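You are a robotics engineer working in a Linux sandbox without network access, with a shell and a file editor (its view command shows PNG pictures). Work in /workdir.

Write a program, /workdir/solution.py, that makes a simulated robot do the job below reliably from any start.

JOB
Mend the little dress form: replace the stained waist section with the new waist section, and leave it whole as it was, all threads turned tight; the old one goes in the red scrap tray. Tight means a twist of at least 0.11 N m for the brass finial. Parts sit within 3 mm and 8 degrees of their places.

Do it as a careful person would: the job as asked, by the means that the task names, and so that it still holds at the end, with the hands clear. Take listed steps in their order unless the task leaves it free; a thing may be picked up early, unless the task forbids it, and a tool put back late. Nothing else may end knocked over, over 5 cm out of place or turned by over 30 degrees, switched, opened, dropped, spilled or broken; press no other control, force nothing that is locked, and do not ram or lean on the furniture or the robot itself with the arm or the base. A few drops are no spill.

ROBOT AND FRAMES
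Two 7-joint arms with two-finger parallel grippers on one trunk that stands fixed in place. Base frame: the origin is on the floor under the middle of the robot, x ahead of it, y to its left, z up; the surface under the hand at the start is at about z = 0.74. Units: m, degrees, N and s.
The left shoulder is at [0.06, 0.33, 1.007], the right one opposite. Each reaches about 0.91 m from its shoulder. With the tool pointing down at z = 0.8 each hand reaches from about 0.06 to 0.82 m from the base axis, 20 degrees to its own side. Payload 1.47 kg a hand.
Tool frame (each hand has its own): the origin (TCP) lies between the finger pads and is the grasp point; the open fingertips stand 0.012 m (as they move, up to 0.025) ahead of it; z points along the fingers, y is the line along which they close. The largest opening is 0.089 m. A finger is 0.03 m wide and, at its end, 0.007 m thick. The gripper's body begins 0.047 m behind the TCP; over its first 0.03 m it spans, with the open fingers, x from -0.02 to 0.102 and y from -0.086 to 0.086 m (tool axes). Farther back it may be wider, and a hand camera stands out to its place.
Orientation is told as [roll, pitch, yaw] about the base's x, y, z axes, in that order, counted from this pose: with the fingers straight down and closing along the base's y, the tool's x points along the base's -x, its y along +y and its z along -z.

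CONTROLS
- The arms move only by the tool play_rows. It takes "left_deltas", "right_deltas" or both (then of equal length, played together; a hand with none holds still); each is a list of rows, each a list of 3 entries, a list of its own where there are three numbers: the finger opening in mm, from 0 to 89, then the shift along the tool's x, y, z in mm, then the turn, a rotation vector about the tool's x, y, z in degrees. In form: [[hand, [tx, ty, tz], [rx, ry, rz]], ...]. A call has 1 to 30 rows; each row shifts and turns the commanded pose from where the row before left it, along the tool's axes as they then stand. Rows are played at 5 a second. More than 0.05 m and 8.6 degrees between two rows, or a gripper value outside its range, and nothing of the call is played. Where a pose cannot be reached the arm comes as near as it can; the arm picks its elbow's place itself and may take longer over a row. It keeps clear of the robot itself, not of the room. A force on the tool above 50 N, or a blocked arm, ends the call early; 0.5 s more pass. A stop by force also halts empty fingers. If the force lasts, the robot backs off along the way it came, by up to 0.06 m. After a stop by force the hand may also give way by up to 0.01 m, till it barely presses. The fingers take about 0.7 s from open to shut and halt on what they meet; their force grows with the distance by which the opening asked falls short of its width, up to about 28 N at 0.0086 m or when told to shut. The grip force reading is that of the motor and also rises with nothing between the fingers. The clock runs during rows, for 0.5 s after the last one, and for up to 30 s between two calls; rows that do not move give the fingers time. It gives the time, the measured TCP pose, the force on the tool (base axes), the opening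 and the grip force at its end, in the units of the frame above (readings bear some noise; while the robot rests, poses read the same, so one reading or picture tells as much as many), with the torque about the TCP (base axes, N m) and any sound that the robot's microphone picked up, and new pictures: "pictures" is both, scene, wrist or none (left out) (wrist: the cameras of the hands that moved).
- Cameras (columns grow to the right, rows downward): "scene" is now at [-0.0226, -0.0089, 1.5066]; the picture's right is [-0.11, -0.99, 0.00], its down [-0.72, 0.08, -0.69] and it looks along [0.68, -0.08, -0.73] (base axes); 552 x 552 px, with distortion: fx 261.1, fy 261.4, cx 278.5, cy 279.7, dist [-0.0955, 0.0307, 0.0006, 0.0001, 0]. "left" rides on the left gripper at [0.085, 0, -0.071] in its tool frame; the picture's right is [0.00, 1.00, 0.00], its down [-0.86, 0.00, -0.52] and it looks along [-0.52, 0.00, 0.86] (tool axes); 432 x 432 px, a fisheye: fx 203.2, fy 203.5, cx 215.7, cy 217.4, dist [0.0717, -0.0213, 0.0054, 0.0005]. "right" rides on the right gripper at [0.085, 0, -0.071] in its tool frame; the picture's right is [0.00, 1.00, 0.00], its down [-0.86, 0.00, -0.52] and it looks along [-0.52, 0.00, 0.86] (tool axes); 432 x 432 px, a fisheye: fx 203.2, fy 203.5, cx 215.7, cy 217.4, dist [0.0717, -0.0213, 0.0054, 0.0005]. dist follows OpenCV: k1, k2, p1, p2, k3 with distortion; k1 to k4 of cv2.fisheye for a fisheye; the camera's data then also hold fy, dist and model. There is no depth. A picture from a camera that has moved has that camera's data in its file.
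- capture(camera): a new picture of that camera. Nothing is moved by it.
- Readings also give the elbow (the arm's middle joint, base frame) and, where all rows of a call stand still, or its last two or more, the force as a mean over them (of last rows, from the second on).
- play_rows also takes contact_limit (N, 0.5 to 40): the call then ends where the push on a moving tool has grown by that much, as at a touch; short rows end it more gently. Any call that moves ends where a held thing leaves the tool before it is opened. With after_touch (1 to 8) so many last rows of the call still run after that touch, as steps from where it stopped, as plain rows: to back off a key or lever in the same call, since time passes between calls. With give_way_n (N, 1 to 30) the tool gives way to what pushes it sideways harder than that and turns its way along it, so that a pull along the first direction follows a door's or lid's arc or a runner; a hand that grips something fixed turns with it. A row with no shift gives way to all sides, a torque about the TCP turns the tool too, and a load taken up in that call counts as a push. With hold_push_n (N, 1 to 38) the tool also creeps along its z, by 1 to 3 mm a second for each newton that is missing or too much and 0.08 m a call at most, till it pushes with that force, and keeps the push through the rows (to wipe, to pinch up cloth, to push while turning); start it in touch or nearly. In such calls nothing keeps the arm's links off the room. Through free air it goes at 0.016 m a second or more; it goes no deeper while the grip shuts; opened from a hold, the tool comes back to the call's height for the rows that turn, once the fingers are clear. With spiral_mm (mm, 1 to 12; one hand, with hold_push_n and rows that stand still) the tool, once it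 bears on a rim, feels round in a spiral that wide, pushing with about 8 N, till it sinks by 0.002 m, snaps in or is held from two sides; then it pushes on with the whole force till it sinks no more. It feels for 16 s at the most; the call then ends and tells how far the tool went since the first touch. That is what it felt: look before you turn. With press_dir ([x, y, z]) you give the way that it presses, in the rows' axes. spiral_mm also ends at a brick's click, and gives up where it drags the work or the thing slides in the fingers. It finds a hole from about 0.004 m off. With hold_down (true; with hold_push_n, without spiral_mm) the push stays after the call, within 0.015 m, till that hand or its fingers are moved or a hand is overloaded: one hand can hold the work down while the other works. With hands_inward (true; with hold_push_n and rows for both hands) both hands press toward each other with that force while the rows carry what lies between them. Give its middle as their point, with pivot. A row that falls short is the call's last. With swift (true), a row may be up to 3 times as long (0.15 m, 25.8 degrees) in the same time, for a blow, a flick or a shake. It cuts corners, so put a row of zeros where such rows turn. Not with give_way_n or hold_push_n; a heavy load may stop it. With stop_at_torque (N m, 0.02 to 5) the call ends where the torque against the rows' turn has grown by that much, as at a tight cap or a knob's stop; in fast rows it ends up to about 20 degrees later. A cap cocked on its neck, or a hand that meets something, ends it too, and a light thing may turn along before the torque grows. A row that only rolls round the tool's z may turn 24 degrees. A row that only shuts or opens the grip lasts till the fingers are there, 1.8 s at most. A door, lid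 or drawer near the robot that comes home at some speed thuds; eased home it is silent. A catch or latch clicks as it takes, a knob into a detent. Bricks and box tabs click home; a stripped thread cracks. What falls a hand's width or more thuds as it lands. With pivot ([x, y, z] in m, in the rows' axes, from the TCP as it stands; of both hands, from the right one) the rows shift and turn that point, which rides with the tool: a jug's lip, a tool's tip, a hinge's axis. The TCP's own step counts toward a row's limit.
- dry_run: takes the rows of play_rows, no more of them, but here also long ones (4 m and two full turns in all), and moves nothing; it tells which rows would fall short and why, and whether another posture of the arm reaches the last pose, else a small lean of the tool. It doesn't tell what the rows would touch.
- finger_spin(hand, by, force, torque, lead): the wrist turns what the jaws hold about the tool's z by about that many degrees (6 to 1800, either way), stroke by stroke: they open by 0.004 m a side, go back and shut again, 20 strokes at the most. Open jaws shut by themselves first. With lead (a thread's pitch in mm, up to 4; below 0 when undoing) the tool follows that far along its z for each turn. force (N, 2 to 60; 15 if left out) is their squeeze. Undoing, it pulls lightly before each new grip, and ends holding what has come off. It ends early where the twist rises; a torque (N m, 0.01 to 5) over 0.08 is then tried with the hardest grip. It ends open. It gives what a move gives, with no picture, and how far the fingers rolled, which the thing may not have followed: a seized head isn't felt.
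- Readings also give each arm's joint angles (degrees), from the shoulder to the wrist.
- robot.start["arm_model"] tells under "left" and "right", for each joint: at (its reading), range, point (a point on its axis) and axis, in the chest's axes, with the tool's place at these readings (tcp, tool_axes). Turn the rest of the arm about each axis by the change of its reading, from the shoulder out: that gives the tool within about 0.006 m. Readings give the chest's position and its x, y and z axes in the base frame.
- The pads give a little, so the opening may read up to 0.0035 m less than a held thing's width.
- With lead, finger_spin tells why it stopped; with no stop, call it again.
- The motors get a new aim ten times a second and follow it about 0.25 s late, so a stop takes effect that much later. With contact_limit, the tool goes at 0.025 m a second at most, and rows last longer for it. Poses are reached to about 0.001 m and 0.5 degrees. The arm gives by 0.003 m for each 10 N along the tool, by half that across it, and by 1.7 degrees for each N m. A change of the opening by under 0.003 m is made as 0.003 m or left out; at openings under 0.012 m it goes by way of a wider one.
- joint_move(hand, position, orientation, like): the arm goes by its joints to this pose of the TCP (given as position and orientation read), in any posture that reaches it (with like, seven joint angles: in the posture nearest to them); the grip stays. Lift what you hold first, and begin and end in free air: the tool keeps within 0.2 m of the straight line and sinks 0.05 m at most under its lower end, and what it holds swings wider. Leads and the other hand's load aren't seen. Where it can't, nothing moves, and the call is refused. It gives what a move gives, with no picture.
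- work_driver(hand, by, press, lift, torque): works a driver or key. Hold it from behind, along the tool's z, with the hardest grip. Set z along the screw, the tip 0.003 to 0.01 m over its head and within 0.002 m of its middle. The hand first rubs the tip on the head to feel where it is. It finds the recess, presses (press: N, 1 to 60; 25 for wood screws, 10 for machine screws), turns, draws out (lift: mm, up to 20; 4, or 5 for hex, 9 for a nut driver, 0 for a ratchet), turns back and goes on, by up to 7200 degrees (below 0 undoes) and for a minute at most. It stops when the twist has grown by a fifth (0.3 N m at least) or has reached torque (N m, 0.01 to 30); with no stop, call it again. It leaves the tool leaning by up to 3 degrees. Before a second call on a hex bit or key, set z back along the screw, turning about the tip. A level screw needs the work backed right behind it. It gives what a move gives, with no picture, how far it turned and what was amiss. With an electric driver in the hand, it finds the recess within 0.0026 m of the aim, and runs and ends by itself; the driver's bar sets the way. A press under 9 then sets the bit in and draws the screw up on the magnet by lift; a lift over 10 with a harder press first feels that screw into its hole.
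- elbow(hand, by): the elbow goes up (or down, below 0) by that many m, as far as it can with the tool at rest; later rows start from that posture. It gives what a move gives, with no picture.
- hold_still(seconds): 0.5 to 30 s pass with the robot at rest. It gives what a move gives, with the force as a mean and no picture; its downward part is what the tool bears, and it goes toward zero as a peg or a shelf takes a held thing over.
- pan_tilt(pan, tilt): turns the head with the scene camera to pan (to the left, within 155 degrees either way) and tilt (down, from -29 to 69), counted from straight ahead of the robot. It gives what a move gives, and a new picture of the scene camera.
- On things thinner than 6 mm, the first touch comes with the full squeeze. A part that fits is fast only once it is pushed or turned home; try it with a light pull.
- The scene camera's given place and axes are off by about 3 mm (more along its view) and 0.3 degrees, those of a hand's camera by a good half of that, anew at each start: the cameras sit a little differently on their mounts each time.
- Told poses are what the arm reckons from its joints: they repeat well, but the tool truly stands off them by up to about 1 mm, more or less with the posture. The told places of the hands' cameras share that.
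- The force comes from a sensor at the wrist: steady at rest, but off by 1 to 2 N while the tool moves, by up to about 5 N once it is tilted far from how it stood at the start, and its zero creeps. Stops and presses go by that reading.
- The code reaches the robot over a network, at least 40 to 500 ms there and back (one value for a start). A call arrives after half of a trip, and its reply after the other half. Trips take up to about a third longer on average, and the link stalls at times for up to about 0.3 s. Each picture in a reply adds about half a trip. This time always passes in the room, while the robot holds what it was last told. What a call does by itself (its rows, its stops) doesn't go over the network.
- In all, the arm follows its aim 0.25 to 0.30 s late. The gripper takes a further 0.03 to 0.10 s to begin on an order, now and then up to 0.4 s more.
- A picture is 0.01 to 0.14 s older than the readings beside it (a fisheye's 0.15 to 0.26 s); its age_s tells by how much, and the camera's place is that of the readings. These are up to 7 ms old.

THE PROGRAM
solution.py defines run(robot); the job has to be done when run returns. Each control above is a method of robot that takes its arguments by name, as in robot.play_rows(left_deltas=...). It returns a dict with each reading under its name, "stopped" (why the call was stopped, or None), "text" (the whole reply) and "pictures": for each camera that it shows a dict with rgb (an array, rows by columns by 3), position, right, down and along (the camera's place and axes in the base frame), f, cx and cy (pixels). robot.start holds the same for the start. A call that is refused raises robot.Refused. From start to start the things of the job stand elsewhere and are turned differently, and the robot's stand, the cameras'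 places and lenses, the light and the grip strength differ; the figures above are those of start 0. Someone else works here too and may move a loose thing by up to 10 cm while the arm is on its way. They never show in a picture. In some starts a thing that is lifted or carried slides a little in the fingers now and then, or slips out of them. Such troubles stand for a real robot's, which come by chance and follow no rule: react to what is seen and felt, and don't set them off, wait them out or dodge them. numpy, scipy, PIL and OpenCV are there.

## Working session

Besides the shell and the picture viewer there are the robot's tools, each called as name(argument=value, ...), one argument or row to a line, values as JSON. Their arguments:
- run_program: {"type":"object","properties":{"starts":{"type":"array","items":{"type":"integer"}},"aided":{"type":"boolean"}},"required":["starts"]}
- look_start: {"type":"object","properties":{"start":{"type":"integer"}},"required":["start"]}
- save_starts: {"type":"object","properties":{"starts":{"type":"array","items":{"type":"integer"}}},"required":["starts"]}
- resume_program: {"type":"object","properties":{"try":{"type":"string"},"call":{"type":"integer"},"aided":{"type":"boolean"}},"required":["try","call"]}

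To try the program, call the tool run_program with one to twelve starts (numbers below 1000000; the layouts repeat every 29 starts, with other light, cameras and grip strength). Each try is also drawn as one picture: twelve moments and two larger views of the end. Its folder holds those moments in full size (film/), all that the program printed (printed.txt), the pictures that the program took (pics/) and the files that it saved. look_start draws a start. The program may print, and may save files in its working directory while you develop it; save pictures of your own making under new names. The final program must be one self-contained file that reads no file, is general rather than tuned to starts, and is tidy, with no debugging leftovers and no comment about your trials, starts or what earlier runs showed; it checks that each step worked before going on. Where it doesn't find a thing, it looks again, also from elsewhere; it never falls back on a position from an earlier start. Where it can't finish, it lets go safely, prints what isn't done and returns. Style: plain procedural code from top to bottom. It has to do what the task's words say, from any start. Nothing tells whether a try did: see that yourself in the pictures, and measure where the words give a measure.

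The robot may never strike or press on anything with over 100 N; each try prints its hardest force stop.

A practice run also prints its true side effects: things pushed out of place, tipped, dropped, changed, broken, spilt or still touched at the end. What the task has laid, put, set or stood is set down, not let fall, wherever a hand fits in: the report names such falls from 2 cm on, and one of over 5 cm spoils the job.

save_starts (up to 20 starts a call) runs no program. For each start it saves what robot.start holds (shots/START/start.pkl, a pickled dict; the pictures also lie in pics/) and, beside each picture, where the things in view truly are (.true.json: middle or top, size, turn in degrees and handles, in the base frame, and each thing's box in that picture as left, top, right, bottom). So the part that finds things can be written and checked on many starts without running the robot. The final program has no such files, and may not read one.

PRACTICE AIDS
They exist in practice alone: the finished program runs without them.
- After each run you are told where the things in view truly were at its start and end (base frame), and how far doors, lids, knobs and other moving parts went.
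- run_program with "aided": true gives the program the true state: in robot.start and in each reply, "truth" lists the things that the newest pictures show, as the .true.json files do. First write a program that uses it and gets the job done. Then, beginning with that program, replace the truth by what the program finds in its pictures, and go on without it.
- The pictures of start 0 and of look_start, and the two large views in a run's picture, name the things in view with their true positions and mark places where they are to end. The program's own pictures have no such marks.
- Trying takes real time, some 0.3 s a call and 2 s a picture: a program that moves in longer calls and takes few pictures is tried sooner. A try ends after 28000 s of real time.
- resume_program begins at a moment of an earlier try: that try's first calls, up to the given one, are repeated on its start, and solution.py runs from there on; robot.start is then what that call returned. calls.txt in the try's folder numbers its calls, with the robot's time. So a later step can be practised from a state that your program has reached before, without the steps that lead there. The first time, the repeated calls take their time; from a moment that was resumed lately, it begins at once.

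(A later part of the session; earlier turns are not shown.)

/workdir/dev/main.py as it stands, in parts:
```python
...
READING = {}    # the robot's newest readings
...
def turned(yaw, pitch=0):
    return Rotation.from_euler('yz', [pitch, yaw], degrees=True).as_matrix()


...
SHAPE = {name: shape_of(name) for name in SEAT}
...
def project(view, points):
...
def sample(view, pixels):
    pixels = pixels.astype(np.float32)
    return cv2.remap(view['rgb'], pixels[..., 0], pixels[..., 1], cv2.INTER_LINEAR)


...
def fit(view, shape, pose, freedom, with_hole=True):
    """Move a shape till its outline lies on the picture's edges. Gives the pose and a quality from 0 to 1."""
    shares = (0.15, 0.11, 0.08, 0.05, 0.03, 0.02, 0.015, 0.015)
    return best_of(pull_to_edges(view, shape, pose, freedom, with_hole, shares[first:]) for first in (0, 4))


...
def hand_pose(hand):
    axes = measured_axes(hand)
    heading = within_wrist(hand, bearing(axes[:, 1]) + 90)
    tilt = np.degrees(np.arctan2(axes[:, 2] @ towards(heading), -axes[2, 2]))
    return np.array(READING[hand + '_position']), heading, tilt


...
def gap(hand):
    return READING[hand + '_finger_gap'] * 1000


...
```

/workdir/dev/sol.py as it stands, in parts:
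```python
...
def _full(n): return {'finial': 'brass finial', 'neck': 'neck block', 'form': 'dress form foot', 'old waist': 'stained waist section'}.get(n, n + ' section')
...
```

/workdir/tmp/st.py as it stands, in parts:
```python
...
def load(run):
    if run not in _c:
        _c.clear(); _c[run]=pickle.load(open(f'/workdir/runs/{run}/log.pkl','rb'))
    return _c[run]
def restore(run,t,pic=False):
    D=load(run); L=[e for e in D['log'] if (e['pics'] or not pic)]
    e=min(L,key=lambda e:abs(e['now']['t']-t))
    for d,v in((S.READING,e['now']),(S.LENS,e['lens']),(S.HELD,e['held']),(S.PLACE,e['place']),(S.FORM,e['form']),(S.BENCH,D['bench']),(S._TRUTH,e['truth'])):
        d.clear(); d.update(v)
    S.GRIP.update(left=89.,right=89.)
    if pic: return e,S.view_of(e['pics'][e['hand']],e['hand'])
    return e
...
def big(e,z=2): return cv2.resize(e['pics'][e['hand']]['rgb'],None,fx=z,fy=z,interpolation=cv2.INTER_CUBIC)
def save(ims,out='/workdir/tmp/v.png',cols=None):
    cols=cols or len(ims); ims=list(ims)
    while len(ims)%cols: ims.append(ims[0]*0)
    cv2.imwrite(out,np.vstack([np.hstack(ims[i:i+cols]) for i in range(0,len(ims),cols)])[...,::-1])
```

```bash
cd /workdir; tail -58 runs/023_start13/log.txt | head -34 | cut -c1-260; cat dev/dbg.py; cat dev/kin.py | head -80
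```

```text
694 form [0.4992 0.1521 0.795 ] -86.1 q0.76 | err [ 0.2 -1.9] true yaw -86.0 tilt 0
694 held finial moved [ 0.1 -0.2  0. ] lean 8.4 q0.90 | err [-0.  -2.2 -0.1] true yaw -57.0 tilt 0
699 held finial moved [-0.2 -0.3  0. ] lean 6.5 q0.88 | err [ 0.2 -1.9 -0.7] true yaw -57.0 tilt 0
701 above finial | err [-0.1 -1.5] true yaw -86.0 tilt 0 old l[0.4981 0.1623 1.0111] -86/60 F[-0.9, 1.3, 1.0] M[0.11, -0.08, 0.08] g27.6
703 slide finial -0.4 l[0.4985 0.1627 1.0004] -86/61 F[-1.0, 1.2, 1.4] M[0.02, -0.09, 0.13] g27.6
710 form [0.4992 0.1525 0.795 ] -86.3 q0.64 | err [ 0.2 -1.5] true yaw -86.0 tilt 0
710 on post finial {0.975: (0.8), 0.981: (0.52)}
715 form [0.4997 0.1542 0.795 ] -85.2 q0.64 | err [0.7 0.2] true yaw -86.0 tilt 0
719 finial [0.5018 0.1537 0.9758] q0.92 | err [ 2.8 -0.3  0.8] true yaw -57.0 tilt 0
722 finial [0.4973 0.1528 0.9752] q0.87 | err [-1.7 -1.2  0.2] true yaw -57.0 tilt 0
726 finial [0.5017 0.155  0.9756] q0.87 | err [2.7 1.  0.6] true yaw -57.0 tilt 0
726 centre [ 0.5003  0.1538  0.0018 -0.0007] | err [ 1.3 -0.2  0.5] true yaw -57.0 tilt 0
737 screw 7.2 True l[0.4966 0.1564 0.999 ] 132/-1 F[0.2, -3.3, 0.5] M[-0.17, -0.05, 0.0] g27.2 | [0.499, 0.154, 0.992] -57.0 form [0.499, 0.154] -86.0
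746 screw 6.9 True l[0.4997 0.154  1.004 ] -14/-1 F[-3.0, 1.4, 0.8] M[0.15, -0.06, 0.01] g27.6 | [0.499, 0.154, 0.992] -57.0 form [0.499, 0.154] -86.0
757 screw 6.5 True l[0.4997 0.1532 1.004 ] -14/-0 F[-1.1, 2.5, 0.4] M[0.0, -0.07, -0.01] g27.6 | [0.499, 0.154, 0.992] -57.0 form [0.499, 0.154] -86.0
767 screw 6.2 True l[0.5    0.1539 1.0036] -14/-0 F[-1.6, 2.7, 2.2] M[-0.03, -0.02, 0.0] g26.8 | [0.499, 0.154, 0.992] -57.0 form [0.499, 0.154] -86.0
776 screw 5.9 True l[0.4995 0.1534 1.003 ] -14/-1 F[-1.4, 3.1, 2.7] M[-0.02, -0.03, 0.0] g27.6 | [0.499, 0.154, 0.992] -57.0 form [0.499, 0.154] -86.0
784 screw 5.6 True l[0.4996 0.1536 1.0031] -14/-0 F[-1.1, 3.0, 1.7] M[-0.06, -0.01, 0.0] g28.1 | [0.499, 0.154, 0.992] -57.0 form [0.499, 0.154] -86.0
794 screw 5.3 True l[0.4995 0.1539 1.0026] -14/-0 F[-1.2, 2.8, 1.7] M[-0.03, -0.05, 0.01] g28.1 | [0.499, 0.154, 0.992] -57.0 form [0.499, 0.154] -86.0
801 screw 5.0 True l[0.4997 0.1534 1.0026] -14/-0 F[-1.2, 2.9, 2.3] M[-0.01, -0.01, 0.0] g28.1 | [0.499, 0.154, 0.992] -57.0 form [0.499, 0.154] -86.0
808 screw 4.7 True l[0.5    0.154  1.0019] -14/-0 F[-1.7, 2.3, 2.0] M[0.0, -0.02, 0.01] g27.2 | [0.499, 0.154, 0.992] -57.0 form [0.499, 0.154] -86.0
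818 screw 4.4 True l[0.4999 0.1538 1.0016] -14/0 F[-1.5, 2.9, 2.2] M[0.02, 0.04, 0.01] g27.6 | [0.499, 0.154, 0.992] -57.0 form [0.499, 0.154] -86.0
827 screw 4.1 True l[0.4998 0.1534 1.0013] -14/0 F[-1.1, 2.9, 0.5] M[-0.05, -0.01, -0.01] g27.6 | [0.499, 0.154, 0.992] -57.0 form [0.499, 0.154] -86.0
836 screw 3.7 True l[0.5001 0.1532 1.0018] -14/-0 F[-1.9, 2.0, 2.1] M[0.02, 0.0, 0.01] g28.1 | [0.499, 0.154, 0.992] -57.0 form [0.499, 0.154] -86.0
845 screw 3.4 True l[0.4999 0.1534 1.0008] -14/0 F[-1.1, 3.0, 1.8] M[-0.05, -0.01, 0.0] g27.6 | [0.499, 0.154, 0.992] -57.0 form [0.499, 0.154] -86.0
855 screw 3.1 True l[0.5    0.1541 1.0006] -14/-0 F[-1.2, 2.8, 1.8] M[-0.02, 0.01, 0.0] g27.6 | [0.499, 0.154, 0.992] -57.0 form [0.499, 0.154] -86.0
863 screw 2.8 True l[0.5004 0.1535 1.0001] -14/0 F[-0.9, 3.7, 0.2] M[0.16, -0.01, -0.02] g26.8 | [0.499, 0.154, 0.992] -57.0 form [0.499, 0.154] -86.0
870 screw 2.5 True l[0.5002 0.154  0.9994] -14/-0 F[-1.1, 3.2, 0.4] M[0.18, -0.03, 0.01] g27.6 | [0.499, 0.154, 0.992] -57.0 form [0.499, 0.154] -86.0
879 screw 2.2 True l[0.5002 0.154  0.9991] -15/-0 F[-1.3, 2.7, 1.8] M[-0.02, 0.02, 0.01] g28.1 | [0.499, 0.154, 0.992] -57.0 form [0.499, 0.154] -86.0
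889    TEXT stopped in row 15 (left hand): the torque grew by the amount asked; the commanded pose is now the measured one []
889 screw 1.9 False l[0.5001 0.1547 0.9985] -3/0 F[-1.2, 2.3, -0.2] M[-0.01, -0.01, -0.06] g28.1 | [0.499, 0.154, 0.992] -57.0 form [0.499, 0.154] -86.0
900 wrench 50 0.2 l[0.5007 0.1541 0.9989] -14/0 F[0.4, 3.7, 3.1] M[0.03, -0.11, 0.03] g27.6 | [0.499, 0.154, 0.992] -57.0 form [0.499, 0.154] -86.0
910    TEXT stopped in row 5 (left hand): the torque grew by the amount asked; the commanded pose is now the measured one []
910 wrench 36 0.14 l[0.5    0.1549 0.9993] -4/0 F[-0.7, 2.3, -0.1] M[-0.04, -0.05, -0.08] g27.2 | [0.499, 0.154, 0.992] -57.0 form [0.499, 0.154] -86.0

# ---------------------------------------------------------------- development only
import traceback, pickle, time
np.set_printoptions(precision=4, suppress=True, linewidth=200)
_LOG = []; _TRUTH = {}; _F = []
def _full(n): return {'finial': 'brass finial', 'neck': 'neck block', 'form': 'dress form foot', 'old waist': 'stained waist section'}.get(n, n + ' section')
def say(*a, loud=False):
    if not _F: _F.append(open('log.txt', 'w'))
    s = ' '.join(str(x) for x in ('%.0f' % READING['t'],) + a).replace('np.float64', '').replace('array', '')
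    _F[0].write(s + '\n'); _F[0].flush()
    if loud: print(s[:30])
def state(h):
    p, f, t = hand_pose(h)
    return '%s%s %.0f/%.0f F%s M%s g%.1f' % (h[0], p, f, t, READING[h + '_ft_force'], READING[h + '_moment'], gap(h))
def describe(pose):
    return None if pose is None else '%s yaw %.0f up %.2f' % (pose[0], bearing(pose[1][:, 0 if abs(pose[1][2, 2]) > 0.7 else 2]), pose[1][2, 2])
def true(n, pose):
    t = _TRUTH.get(_full(n))
    if not t or pose is None: return ''
    c = np.array(t['centre'])
    if n == 'form': e = (pose[0] - c)[:2]
    else: e = centre_of(n, (pose[0], turned(t['yaw']) if pose[1] is None else pose[1])) - c
    return '| err %s true yaw %s tilt %s%s' % ((e * 1000).round(1), t['yaw'], t['tilt'], '' if t['when'] > READING['t'] - 2 else ' old')
def true_finial():
    t, f = _TRUTH.get('brass finial'), _TRUTH.get('dress form foot')
    return '| %s %s form %s %s' % (t['centre'], t['yaw'], f['centre'][:2], f['yaw']) if t and f else ''
def record(h, options):
    tr = READING.get('truth')
    for t in (tr['things'] if isinstance(tr, dict) else tr) or []:
        if 'centre' in t and 'tilt' in t and (READING.get('pictures') or t['name'] not in _TRUTH): _TRUTH[t['name']] = dict(t, when=READING['t'])
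    s = READING.get('stopped'); heard = [l for l in READING.get('text', '').split('\n') if 'heard' in l]
    if (s and 'as much as was asked' not in s and 'sank' not in s) or heard: say('   TEXT', s, heard)
    _LOG.append(dict(hand=h, now={k: v for k, v in READING.items() if k not in ('pictures', 'truth', 'arm_model')}, pics=READING.get('pictures'), truth=dict(_TRUTH),
                     options=options, grip=dict(GRIP), lens={k: dict(v) for k, v in LENS.items()}, held=dict(HELD), place=dict(PLACE), form=dict(FORM, parts=list(FORM.get('parts', [])))))
    READING.pop('truth', None)
def close_log():
    say('END'); pickle.dump(dict(log=_LOG, bench=BENCH), open('log.pkl', 'wb'))
import numpy as np, pickle
from scipy.spatial.transform import Rotation as Rot
from scipy.optimize import least_squares
AM=pickle.load(open('/workdir/shots/0/start.pkl','rb'))['arm_model']
CH=np.array([0,0,1.007])
def rot(a,t):
    K=np.array([[0,-a[2],a[1]],[a[2],0,-a[0]],[-a[1],a[0],0]])
    return np.eye(3)+np.sin(t)*K+(1-np.cos(t))*K@K
def fk(h,q):
    m=AM[h]; R=np.eye(3); t=np.zeros(3); pts=[]; axs=[]
    for i in range(7):
        a=np.array(m['axis'][i]); a=a/np.linalg.norm(a); p=np.array(m['point'][i])
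        pts.append(R@p+t+CH); axs.append(R@a)
        Ri=rot(a,np.radians(q[i]-m['at'][i]))
        t=t+R@(p-Ri@p); R=R@Ri
    return R@np.array(m['tcp'])+t+CH, R@np.array(m['tool_axes']).T, np.array(pts), np.array(axs)
def frame(phi,th):
    f,t=np.radians([phi,th])
    z=np.array([np.cos(f)*np.sin(t),np.sin(f)*np.sin(t),-np.cos(t)]); x=np.array([np.cos(f)*np.cos(t),np.sin(f)*np.cos(t),np.sin(t)])
    return np.stack([x,np.cross(z,x),z],1)
def ik(h,p,R,q0,iters=60):
    q=np.array(q0,float); rng=np.array(AM[h]['range'])
    for it in range(iters):
        P,Q,pts,axs=fk(h,q)
        e=np.r_[p-P,0.3*Rot.from_matrix(R@Q.T).as_rotvec()]
        if np.linalg.norm(e)<2e-4: break
        J=np.vstack([np.cross(axs,P-pts).T,0.3*axs.T])
        dq=J.T@np.linalg.solve(J@J.T+1e-4*np.eye(6),e)
        dq*=min(1,0.2/np.abs(dq).max())
        q=np.clip(q+np.degrees(dq),rng[:,0]+1,rng[:,1]-1)
    return q,np.linalg.norm(e)
def track(h,q,a,b,n=12):
    a=np.array(a,float);b=np.array(b,float);w=0
    for s in np.linspace(0,1,n+1)[1:]:
        c=a+(b-a)*s
        q,e=ik(h,c[:3],frame(c[3],c[4]),q); w=max(w,e)
    return q,w
def home(h):
    m=AM[h]; return np.array(m['at']), np.r_[np.array(m['tcp'])+CH,-180 if h=='left' else 180,0]
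```

```bash
cd /workdir/tmp; cat > a.py <<'E'
from st import *
ims=[]
for t in (397,403,431,444,458,507):
    e,v=restore('023_start18',t,True)
    print(e['now']['t'],e['hand'])
    ims.append(big(e,1.5))
save(ims,cols=3)
E
python3 a.py
```

```text
397.3 left
402.6 left
430.9 left
444.5 right
458.1 right
506.8 right
```

View /workdir/tmp/v.png

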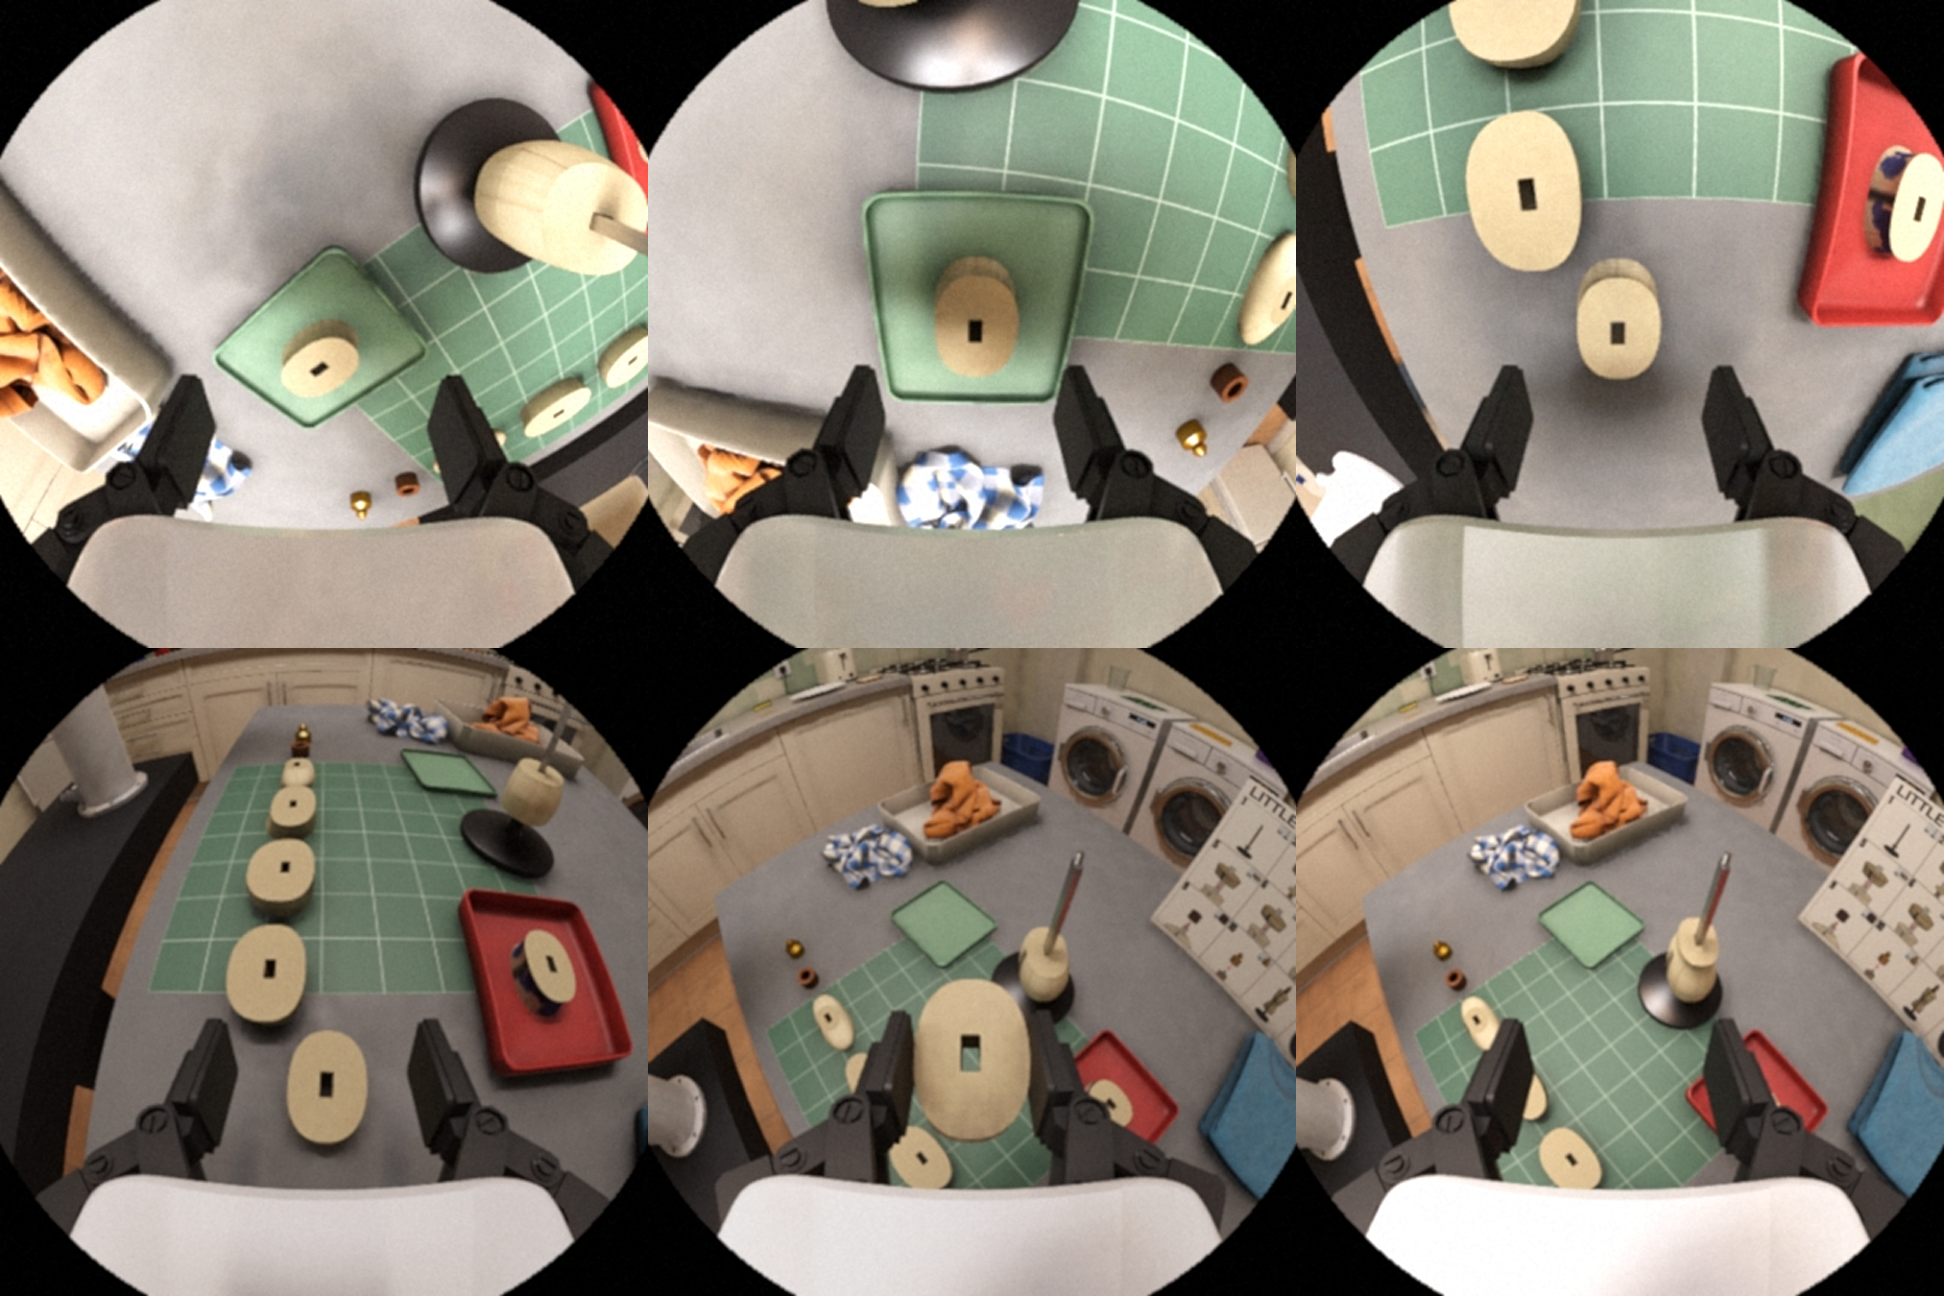

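```bash
cd /workdir/tmp; cat > sv.py <<'E'
from st import *
import glob,os
S.say=lambda *a,**k:None
def ratio(view,name,pose):
    waistline = S.SHAPE[name]['rings'][1]
    for face, depth in ((-1, waistline[:, 1].min()), (1, waistline[:, 1].max())):
        spots = np.array([[x, depth, waistline[0, 2]] for x in (-0.009, 0, 0.009)]) @ pose[1].T + pose[0]
        sight = view['position'] - spots[1]
        c=face * pose[1][:, 1] @ sight/np.linalg.norm(sight)
        if c>0.15:
            left, middle, right = S.sample(view, S.project(view, spots)[None])[0].mean(1)
            return face,c,np.linalg.norm(sight),middle/min(left,right),S.project(view,spots)[1]
ims=[]
for run in sorted(glob.glob('/workdir/runs/023*')):
    run=os.path.basename(run)
    L=[l for l in open(f'/workdir/runs/{run}/log.txt') if ' inspect ' in l]
    for l in L:
        t=float(l.split()[0]); name=l.split(' inspect ')[1].split(' [')[0]
        if name in S.ROUND_PARTS or 'None' in l: continue
        e,v=restore(run,t,True)
        tr=e['truth'][S._full(name)]
        pose=(np.array(tr['centre'])-[0,0,0.011],S.turned(tr['yaw']))
        pose,q=S.fit(v,S.SHAPE[name],pose,S.LEVEL)
        r=ratio(v,name,pose)
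        print(run,t,name,'q%.2f'%q,None if r is None else np.round(r[:4],2), tr['yaw'],tr['tilt'])
        c=S.project(v,pose[0]+[0,0,0.011]).astype(int)
        im=np.pad(e['pics'][e['hand']]['rgb'],((60,60),(60,60),(0,0)))[c[1]:c[1]+120,c[0]:c[0]+120]
        ims.append(cv2.resize(im,None,fx=3,fy=3,interpolation=cv2.INTER_CUBIC))
save(ims,cols=5)
E
python3 sv.py
```

```text
023_start10 361.0 new waist q0.88 [-1.    0.55  0.23  0.38] -100.0 0
023_start10 549.0 chest q0.93 [-1.    0.53  0.23  0.21] -89.0 0
023_start10 611.0 shoulder q0.87 [-1.    0.54  0.23  0.23] -90.0 0
023_start13 384.0 new waist q0.89 [-1.    0.51  0.23  0.39] -106.0 0
023_start14 364.0 new waist q0.91 [-1.    0.53  0.22  0.39] -83.0 0
023_start16 337.0 new waist q0.81 [-1.    0.55  0.22  0.42] -86.0 0
023_start16 469.0 chest q0.89 [-1.    0.53  0.22  0.24] -90.0 0
023_start17 364.0 new waist q0.89 [-1.    0.55  0.23  0.42] -91.0 0
023_start18 397.0 new waist q0.77 [1.   0.36 0.22 1.07] -86.0 0
023_start19 376.0 new waist q0.90 [1.   0.32 0.23 1.12] -58.0 0
023_start3 391.0 new waist q0.85 [-1.    0.54  0.23  0.36] -86.0 0
023_start6 393.0 new waist q0.87 [-1.    0.55  0.22  0.39] -87.0 0
023_start7 368.0 new waist q0.88 [-1.    0.52  0.22  0.38] -84.0 0
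023_start8 416.0 new waist q0.90 [-1.    0.47  0.23  0.33] -102.0 0
023_start9 420.0 new waist q0.87 [-1.    0.5   0.23  0.56] -100.0 0
```

View /workdir/tmp/v.png

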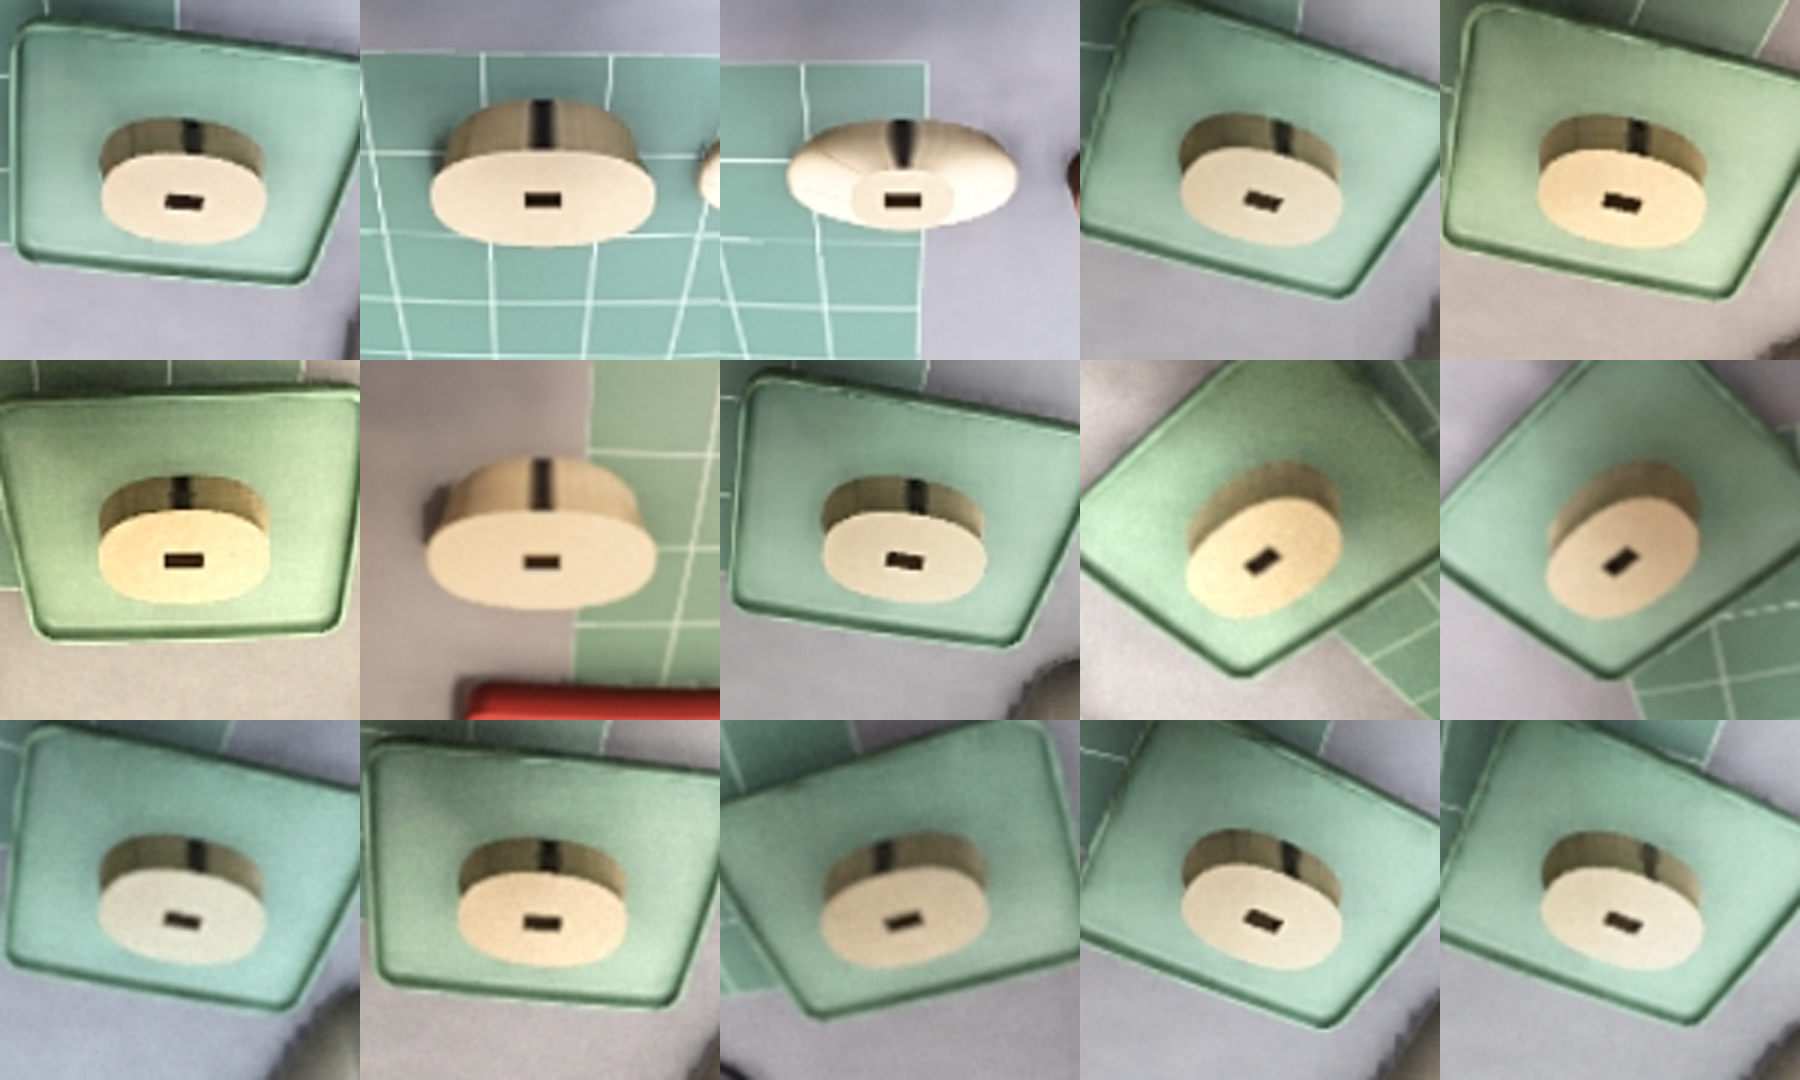

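```bash
cd /workdir/tmp; cat > j.py <<'E'
from st import *
import sys
run,a,b=sys.argv[1],float(sys.argv[2]),float(sys.argv[3])
D=load(run)
for e in D['log']:
    if a<=e['now']['t']<=b:
        S.READING.update(e['now']); h=e['hand']
        p,hd,t=S.hand_pose(h)
        print(e['now']['t'],h[0],p.round(3),round(hd),round(t),e['now'][h+'_joint angles'],np.round(e['now'][h+'_elbow'],2), round(S.gap(h)))
E
python3 j.py 023_start13 700 775 | awk 'NR%2==1'; python3 j.py 023_start13 880 930; python3 -c "
import pickle;m=pickle.load(open('/workdir/shots/0/start.pkl','rb'))['arm_model'];print(m['left']['range'],m['right']['range'])"; grep -n strokes /workdir/runs/023*/log.txt
```

```text
700.0 l [0.499 0.162 1.011] -86 60 [-1.9, 25.6, -8.0, 103.4, -114.2, -77.5, 52.1] [0.23 0.34 1.25] 28
702.6 l [0.498 0.163 1.   ] -86 61 [-2.4, 26.6, -7.8, 104.6, -113.4, -77.1, 49.8] [0.24 0.34 1.25] 28
705.1 l [0.497 0.162 1.05 ] -86 60 [-1.3, 22.8, -8.4, 100.1, -115.3, -80.0, 57.9] [0.22 0.34 1.26] 52
709.8 l [0.383 0.252 1.016] -86 60 [-11.1, 10.1, -14.9, 127.4, -123.9, -83.1, 38.7] [0.16 0.36 1.29] 52
714.6 l [0.499 0.153 1.05 ] -22 0 [30.9, 34.4, -18.6, 57.0, -169.4, -89.9, 173.4] [0.25 0.24 1.22] 60
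718.5 l [0.501 0.154 1.003] -22 0 [43.0, 36.1, -39.5, 68.0, -157.9, -83.1, 164.8] [0.23 0.21 1.22] 60
721.5 l [0.5   0.153 1.003] -142 0 [34.3, 33.4, -22.4, 67.2, -167.7, -81.6, 51.5] [0.24 0.23 1.23] 60
725.0 l [0.499 0.154 1.001] 10 1 [59.2, 54.3, -84.4, 73.6, -125.8, -94.5, 175.5] [0.23 0.15 1.17] 60
727.3 l [0.499 0.154 1.001] 10 1 [59.1, 54.3, -84.2, 73.6, -125.9, -94.5, 175.4] [0.23 0.15 1.17] 42
729.2 l [0.497 0.156 1.001] 11 1 [59.9, 55.0, -86.3, 75.4, -124.3, -94.9, 175.2] [0.23 0.15 1.17] 42
731.1 l [0.497 0.157 0.998] 13 1 [61.0, 56.1, -88.4, 77.2, -123.0, -94.8, 175.3] [0.22 0.14 1.17] 42
737.2 l [0.497 0.156 0.999] 132 -1 [42.9, 32.9, -36.8, 72.5, -160.2, -79.5, -40.2] [0.22 0.22 1.23] 27
739.5 l [0.496 0.158 0.999] 98 -1 [39.0, 31.1, -29.3, 72.8, -165.0, -78.4, -71.7] [0.22 0.23 1.23] 42
741.4 l [0.5   0.153 1.005] 98 0 [37.9, 33.9, -29.1, 67.8, -163.9, -82.0, -70.9] [0.24 0.23 1.22] 42
743.5 l [0.5   0.154 1.004] 98 0 [37.3, 34.4, -28.9, 67.1, -163.7, -82.7, -71.7] [0.24 0.23 1.22] 28
747.9 l [0.5   0.154 1.004] -14 0 [25.7, 32.2, -6.8, 66.9, -176.5, -81.2, -174.4] [0.24 0.25 1.23] 42
751.3 l [0.501 0.153 1.003] 98 0 [41.7, 35.8, -37.0, 67.6, -159.2, -83.1, -74.3] [0.23 0.22 1.22] 42
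753.3 l [0.501 0.154 1.004] 98 1 [41.7, 36.2, -37.1, 66.9, -159.4, -83.5, -74.1] [0.24 0.22 1.22] 42
756.9 l [0.5   0.153 1.004] -14 0 [29.1, 32.8, -12.5, 66.5, -173.7, -81.7, -176.5] [0.24 0.24 1.23] 28
759.8 l [0.5   0.152 1.003] 98 1 [42.1, 35.8, -36.8, 67.6, -159.8, -83.0, -73.2] [0.23 0.22 1.22] 42
761.7 l [0.5   0.154 1.003] 98 0 [41.2, 35.9, -36.4, 67.5, -159.4, -83.2, -74.5] [0.23 0.22 1.22] 42
764.2 l [0.5   0.154 1.004] 98 0 [41.9, 35.2, -36.7, 68.2, -159.7, -82.6, -73.9] [0.23 0.22 1.22] 28
767.7 l [0.5   0.153 1.003] -14 0 [28.2, 32.5, -11.2, 66.9, -174.1, -81.2, -176.4] [0.24 0.24 1.23] 42
770.5 l [0.5   0.154 1.004] 98 0 [41.1, 35.0, -35.4, 68.1, -160.4, -82.5, -73.8] [0.23 0.22 1.22] 42
772.4 l [0.5   0.154 1.003] 98 0 [41.2, 35.0, -35.4, 68.3, -160.4, -82.3, -73.8] [0.23 0.22 1.22] 42
880.4 l [0.5   0.152 0.998] -14 0 [27.8, 32.6, -10.6, 67.6, -174.0, -80.5, -176.1] [0.24 0.25 1.23] 42
882.2 l [0.501 0.153 0.999] 98 0 [41.0, 35.4, -35.0, 68.4, -160.4, -82.0, -73.3] [0.23 0.22 1.22] 42
883.1 l [0.5   0.154 0.999] 98 0 [40.9, 35.2, -34.9, 68.5, -160.5, -82.0, -73.7] [0.23 0.22 1.22] 42
884.3 l [0.5   0.154 0.999] 98 0 [41.0, 35.1, -34.9, 68.7, -160.6, -81.9, -73.7] [0.23 0.22 1.22] 28
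888.8 l [0.5   0.155 0.998] -3 0 [29.0, 32.0, -12.6, 68.6, -173.5, -79.9, -166.0] [0.24 0.24 1.23] 28
889.9 l [0.5   0.154 0.999] -3 0 [29.1, 32.0, -12.6, 68.5, -173.4, -79.9, -166.0] [0.24 0.24 1.23] 42
890.9 l [0.501 0.155 0.999] 3 0 [29.9, 32.1, -14.0, 68.5, -172.8, -80.0, -160.0] [0.24 0.24 1.23] 42
891.8 l [0.5   0.154 0.998] 3 0 [29.9, 32.3, -14.0, 68.3, -172.7, -80.1, -159.9] [0.24 0.24 1.23] 42
893.2 l [0.5   0.155 0.999] 3 0 [29.9, 32.1, -14.0, 68.5, -172.8, -80.0, -160.4] [0.24 0.24 1.23] 28
895.5 l [0.5   0.155 0.999] 3 0 [29.9, 32.0, -14.0, 68.7, -172.9, -79.9, -160.4] [0.24 0.24 1.23] 28
900.2 l [0.501 0.154 0.999] -14 0 [27.8, 32.1, -10.3, 68.1, -174.8, -80.1, -175.8] [0.24 0.24 1.23] 28
902.2 l [0.501 0.154 0.999] -14 0 [27.6, 32.2, -10.3, 67.9, -174.6, -80.2, -176.0] [0.24 0.25 1.23] 42
903.2 l [0.5   0.153 0.996] 3 0 [29.7, 32.3, -13.8, 68.5, -172.7, -79.9, -160.7] [0.24 0.24 1.23] 42
904.1 l [0.5   0.154 0.998] 3 0 [29.4, 32.7, -13.8, 67.8, -172.4, -80.8, -160.5] [0.24 0.24 1.23] 42
905.1 l [0.5   0.154 0.999] 3 0 [29.8, 32.3, -13.9, 68.2, -172.7, -80.2, -160.2] [0.24 0.24 1.23] 42
906.2 l [0.5   0.154 1.   ] 3 0 [29.7, 32.2, -13.9, 68.2, -172.7, -80.3, -160.2] [0.24 0.24 1.23] 28
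908.6 l [0.5   0.154 1.   ] 3 0 [29.8, 32.2, -13.9, 68.3, -172.8, -80.2, -160.2] [0.24 0.24 1.23] 28
910.3 l [0.5   0.155 0.999] -4 0 [29.0, 31.6, -12.5, 68.9, -173.5, -79.6, -166.3] [0.24 0.24 1.23] 27
911.6 l [0.5   0.155 0.999] -3 0 [29.0, 31.6, -12.5, 69.0, -173.5, -79.6, -166.3] [0.24 0.24 1.23] 60
913.0 l [0.5   0.155 1.05 ] -3 0 [28.1, 33.5, -12.7, 57.6, -173.2, -89.0, -166.0] [0.25 0.24 1.22] 60
914.6 l [0.5   0.155 1.077] -3 1 [27.3, 36.1, -12.8, 48.8, -172.7, -95.3, -165.8] [0.26 0.24 1.21] 60
915.8 l [0.5   0.154 1.077] -3 0 [27.3, 36.1, -12.8, 48.8, -172.7, -95.3, -165.8] [0.26 0.24 1.21] 70
917.0 l [0.498 0.156 1.08 ] -3 1 [27.6, 35.2, -12.9, 49.7, -173.0, -94.8, -165.8] [0.25 0.24 1.22] 70
923.2 l [0.27 0.45 1.27] -130 0 [47.4, -43.5, -28.5, 89.4, -24.9, 127.7, -119.9] [-0.04  0.47  1.25] 70
924.1 r [ 0.27 -0.45  1.27] 130 0 [16.2, -34.5, -21.0, 91.1, -13.7, 120.9, -138.5] [-0.05 -0.38  1.28] 89
[[-175.0, 175.0], [-116.0, 118.0], [-175.0, 175.0], [-3.0, 181.0], [-175.0, 175.0], [-95.0, 178.0], [-175.0, 175.0]] [[-175.0, 175.0], [-116.0, 118.0], [-175.0, 175.0], [-3.0, 181.0], [-175.0, 175.0], [-95.0, 178.0], [-175.0, 175.0]]
/workdir/runs/023_start10/log.txt:4:12 strokes 0 120 -20.608782783613268
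/workdir/runs/023_start13/log.txt:4:12 strokes 0 120 -21.88759950359978
/workdir/runs/023_start14/log.txt:5:13 strokes 0 120 -22.15452972432817
/workdir/runs/023_start16/log.txt:4:12 strokes 0 120 -21.140750324455393
/workdir/runs/023_start17/log.txt:5:13 strokes 0 120 -14.557925177046007
/workdir/runs/023_start18/log.txt:5:15 strokes 0 120 -16.135827839785414
/workdir/runs/023_start19/log.txt:5:14 strokes 0 120 -17.01811579785925
/workdir/runs/023_start3/log.txt:5:15 strokes 0 120 -29.0453565800937
/workdir/runs/023_start6/log.txt:5:15 strokes 0 120 -14.962880276071335
/workdir/runs/023_start7/log.txt:5:15 strokes 0 120 -21.773179645515974
/workdir/runs/023_start8/log.txt:5:17 strokes 0 120 -35.36196169425325
/workdir/runs/023_start9/log.txt:5:16 strokes 0 120 -14.826625013357122
```

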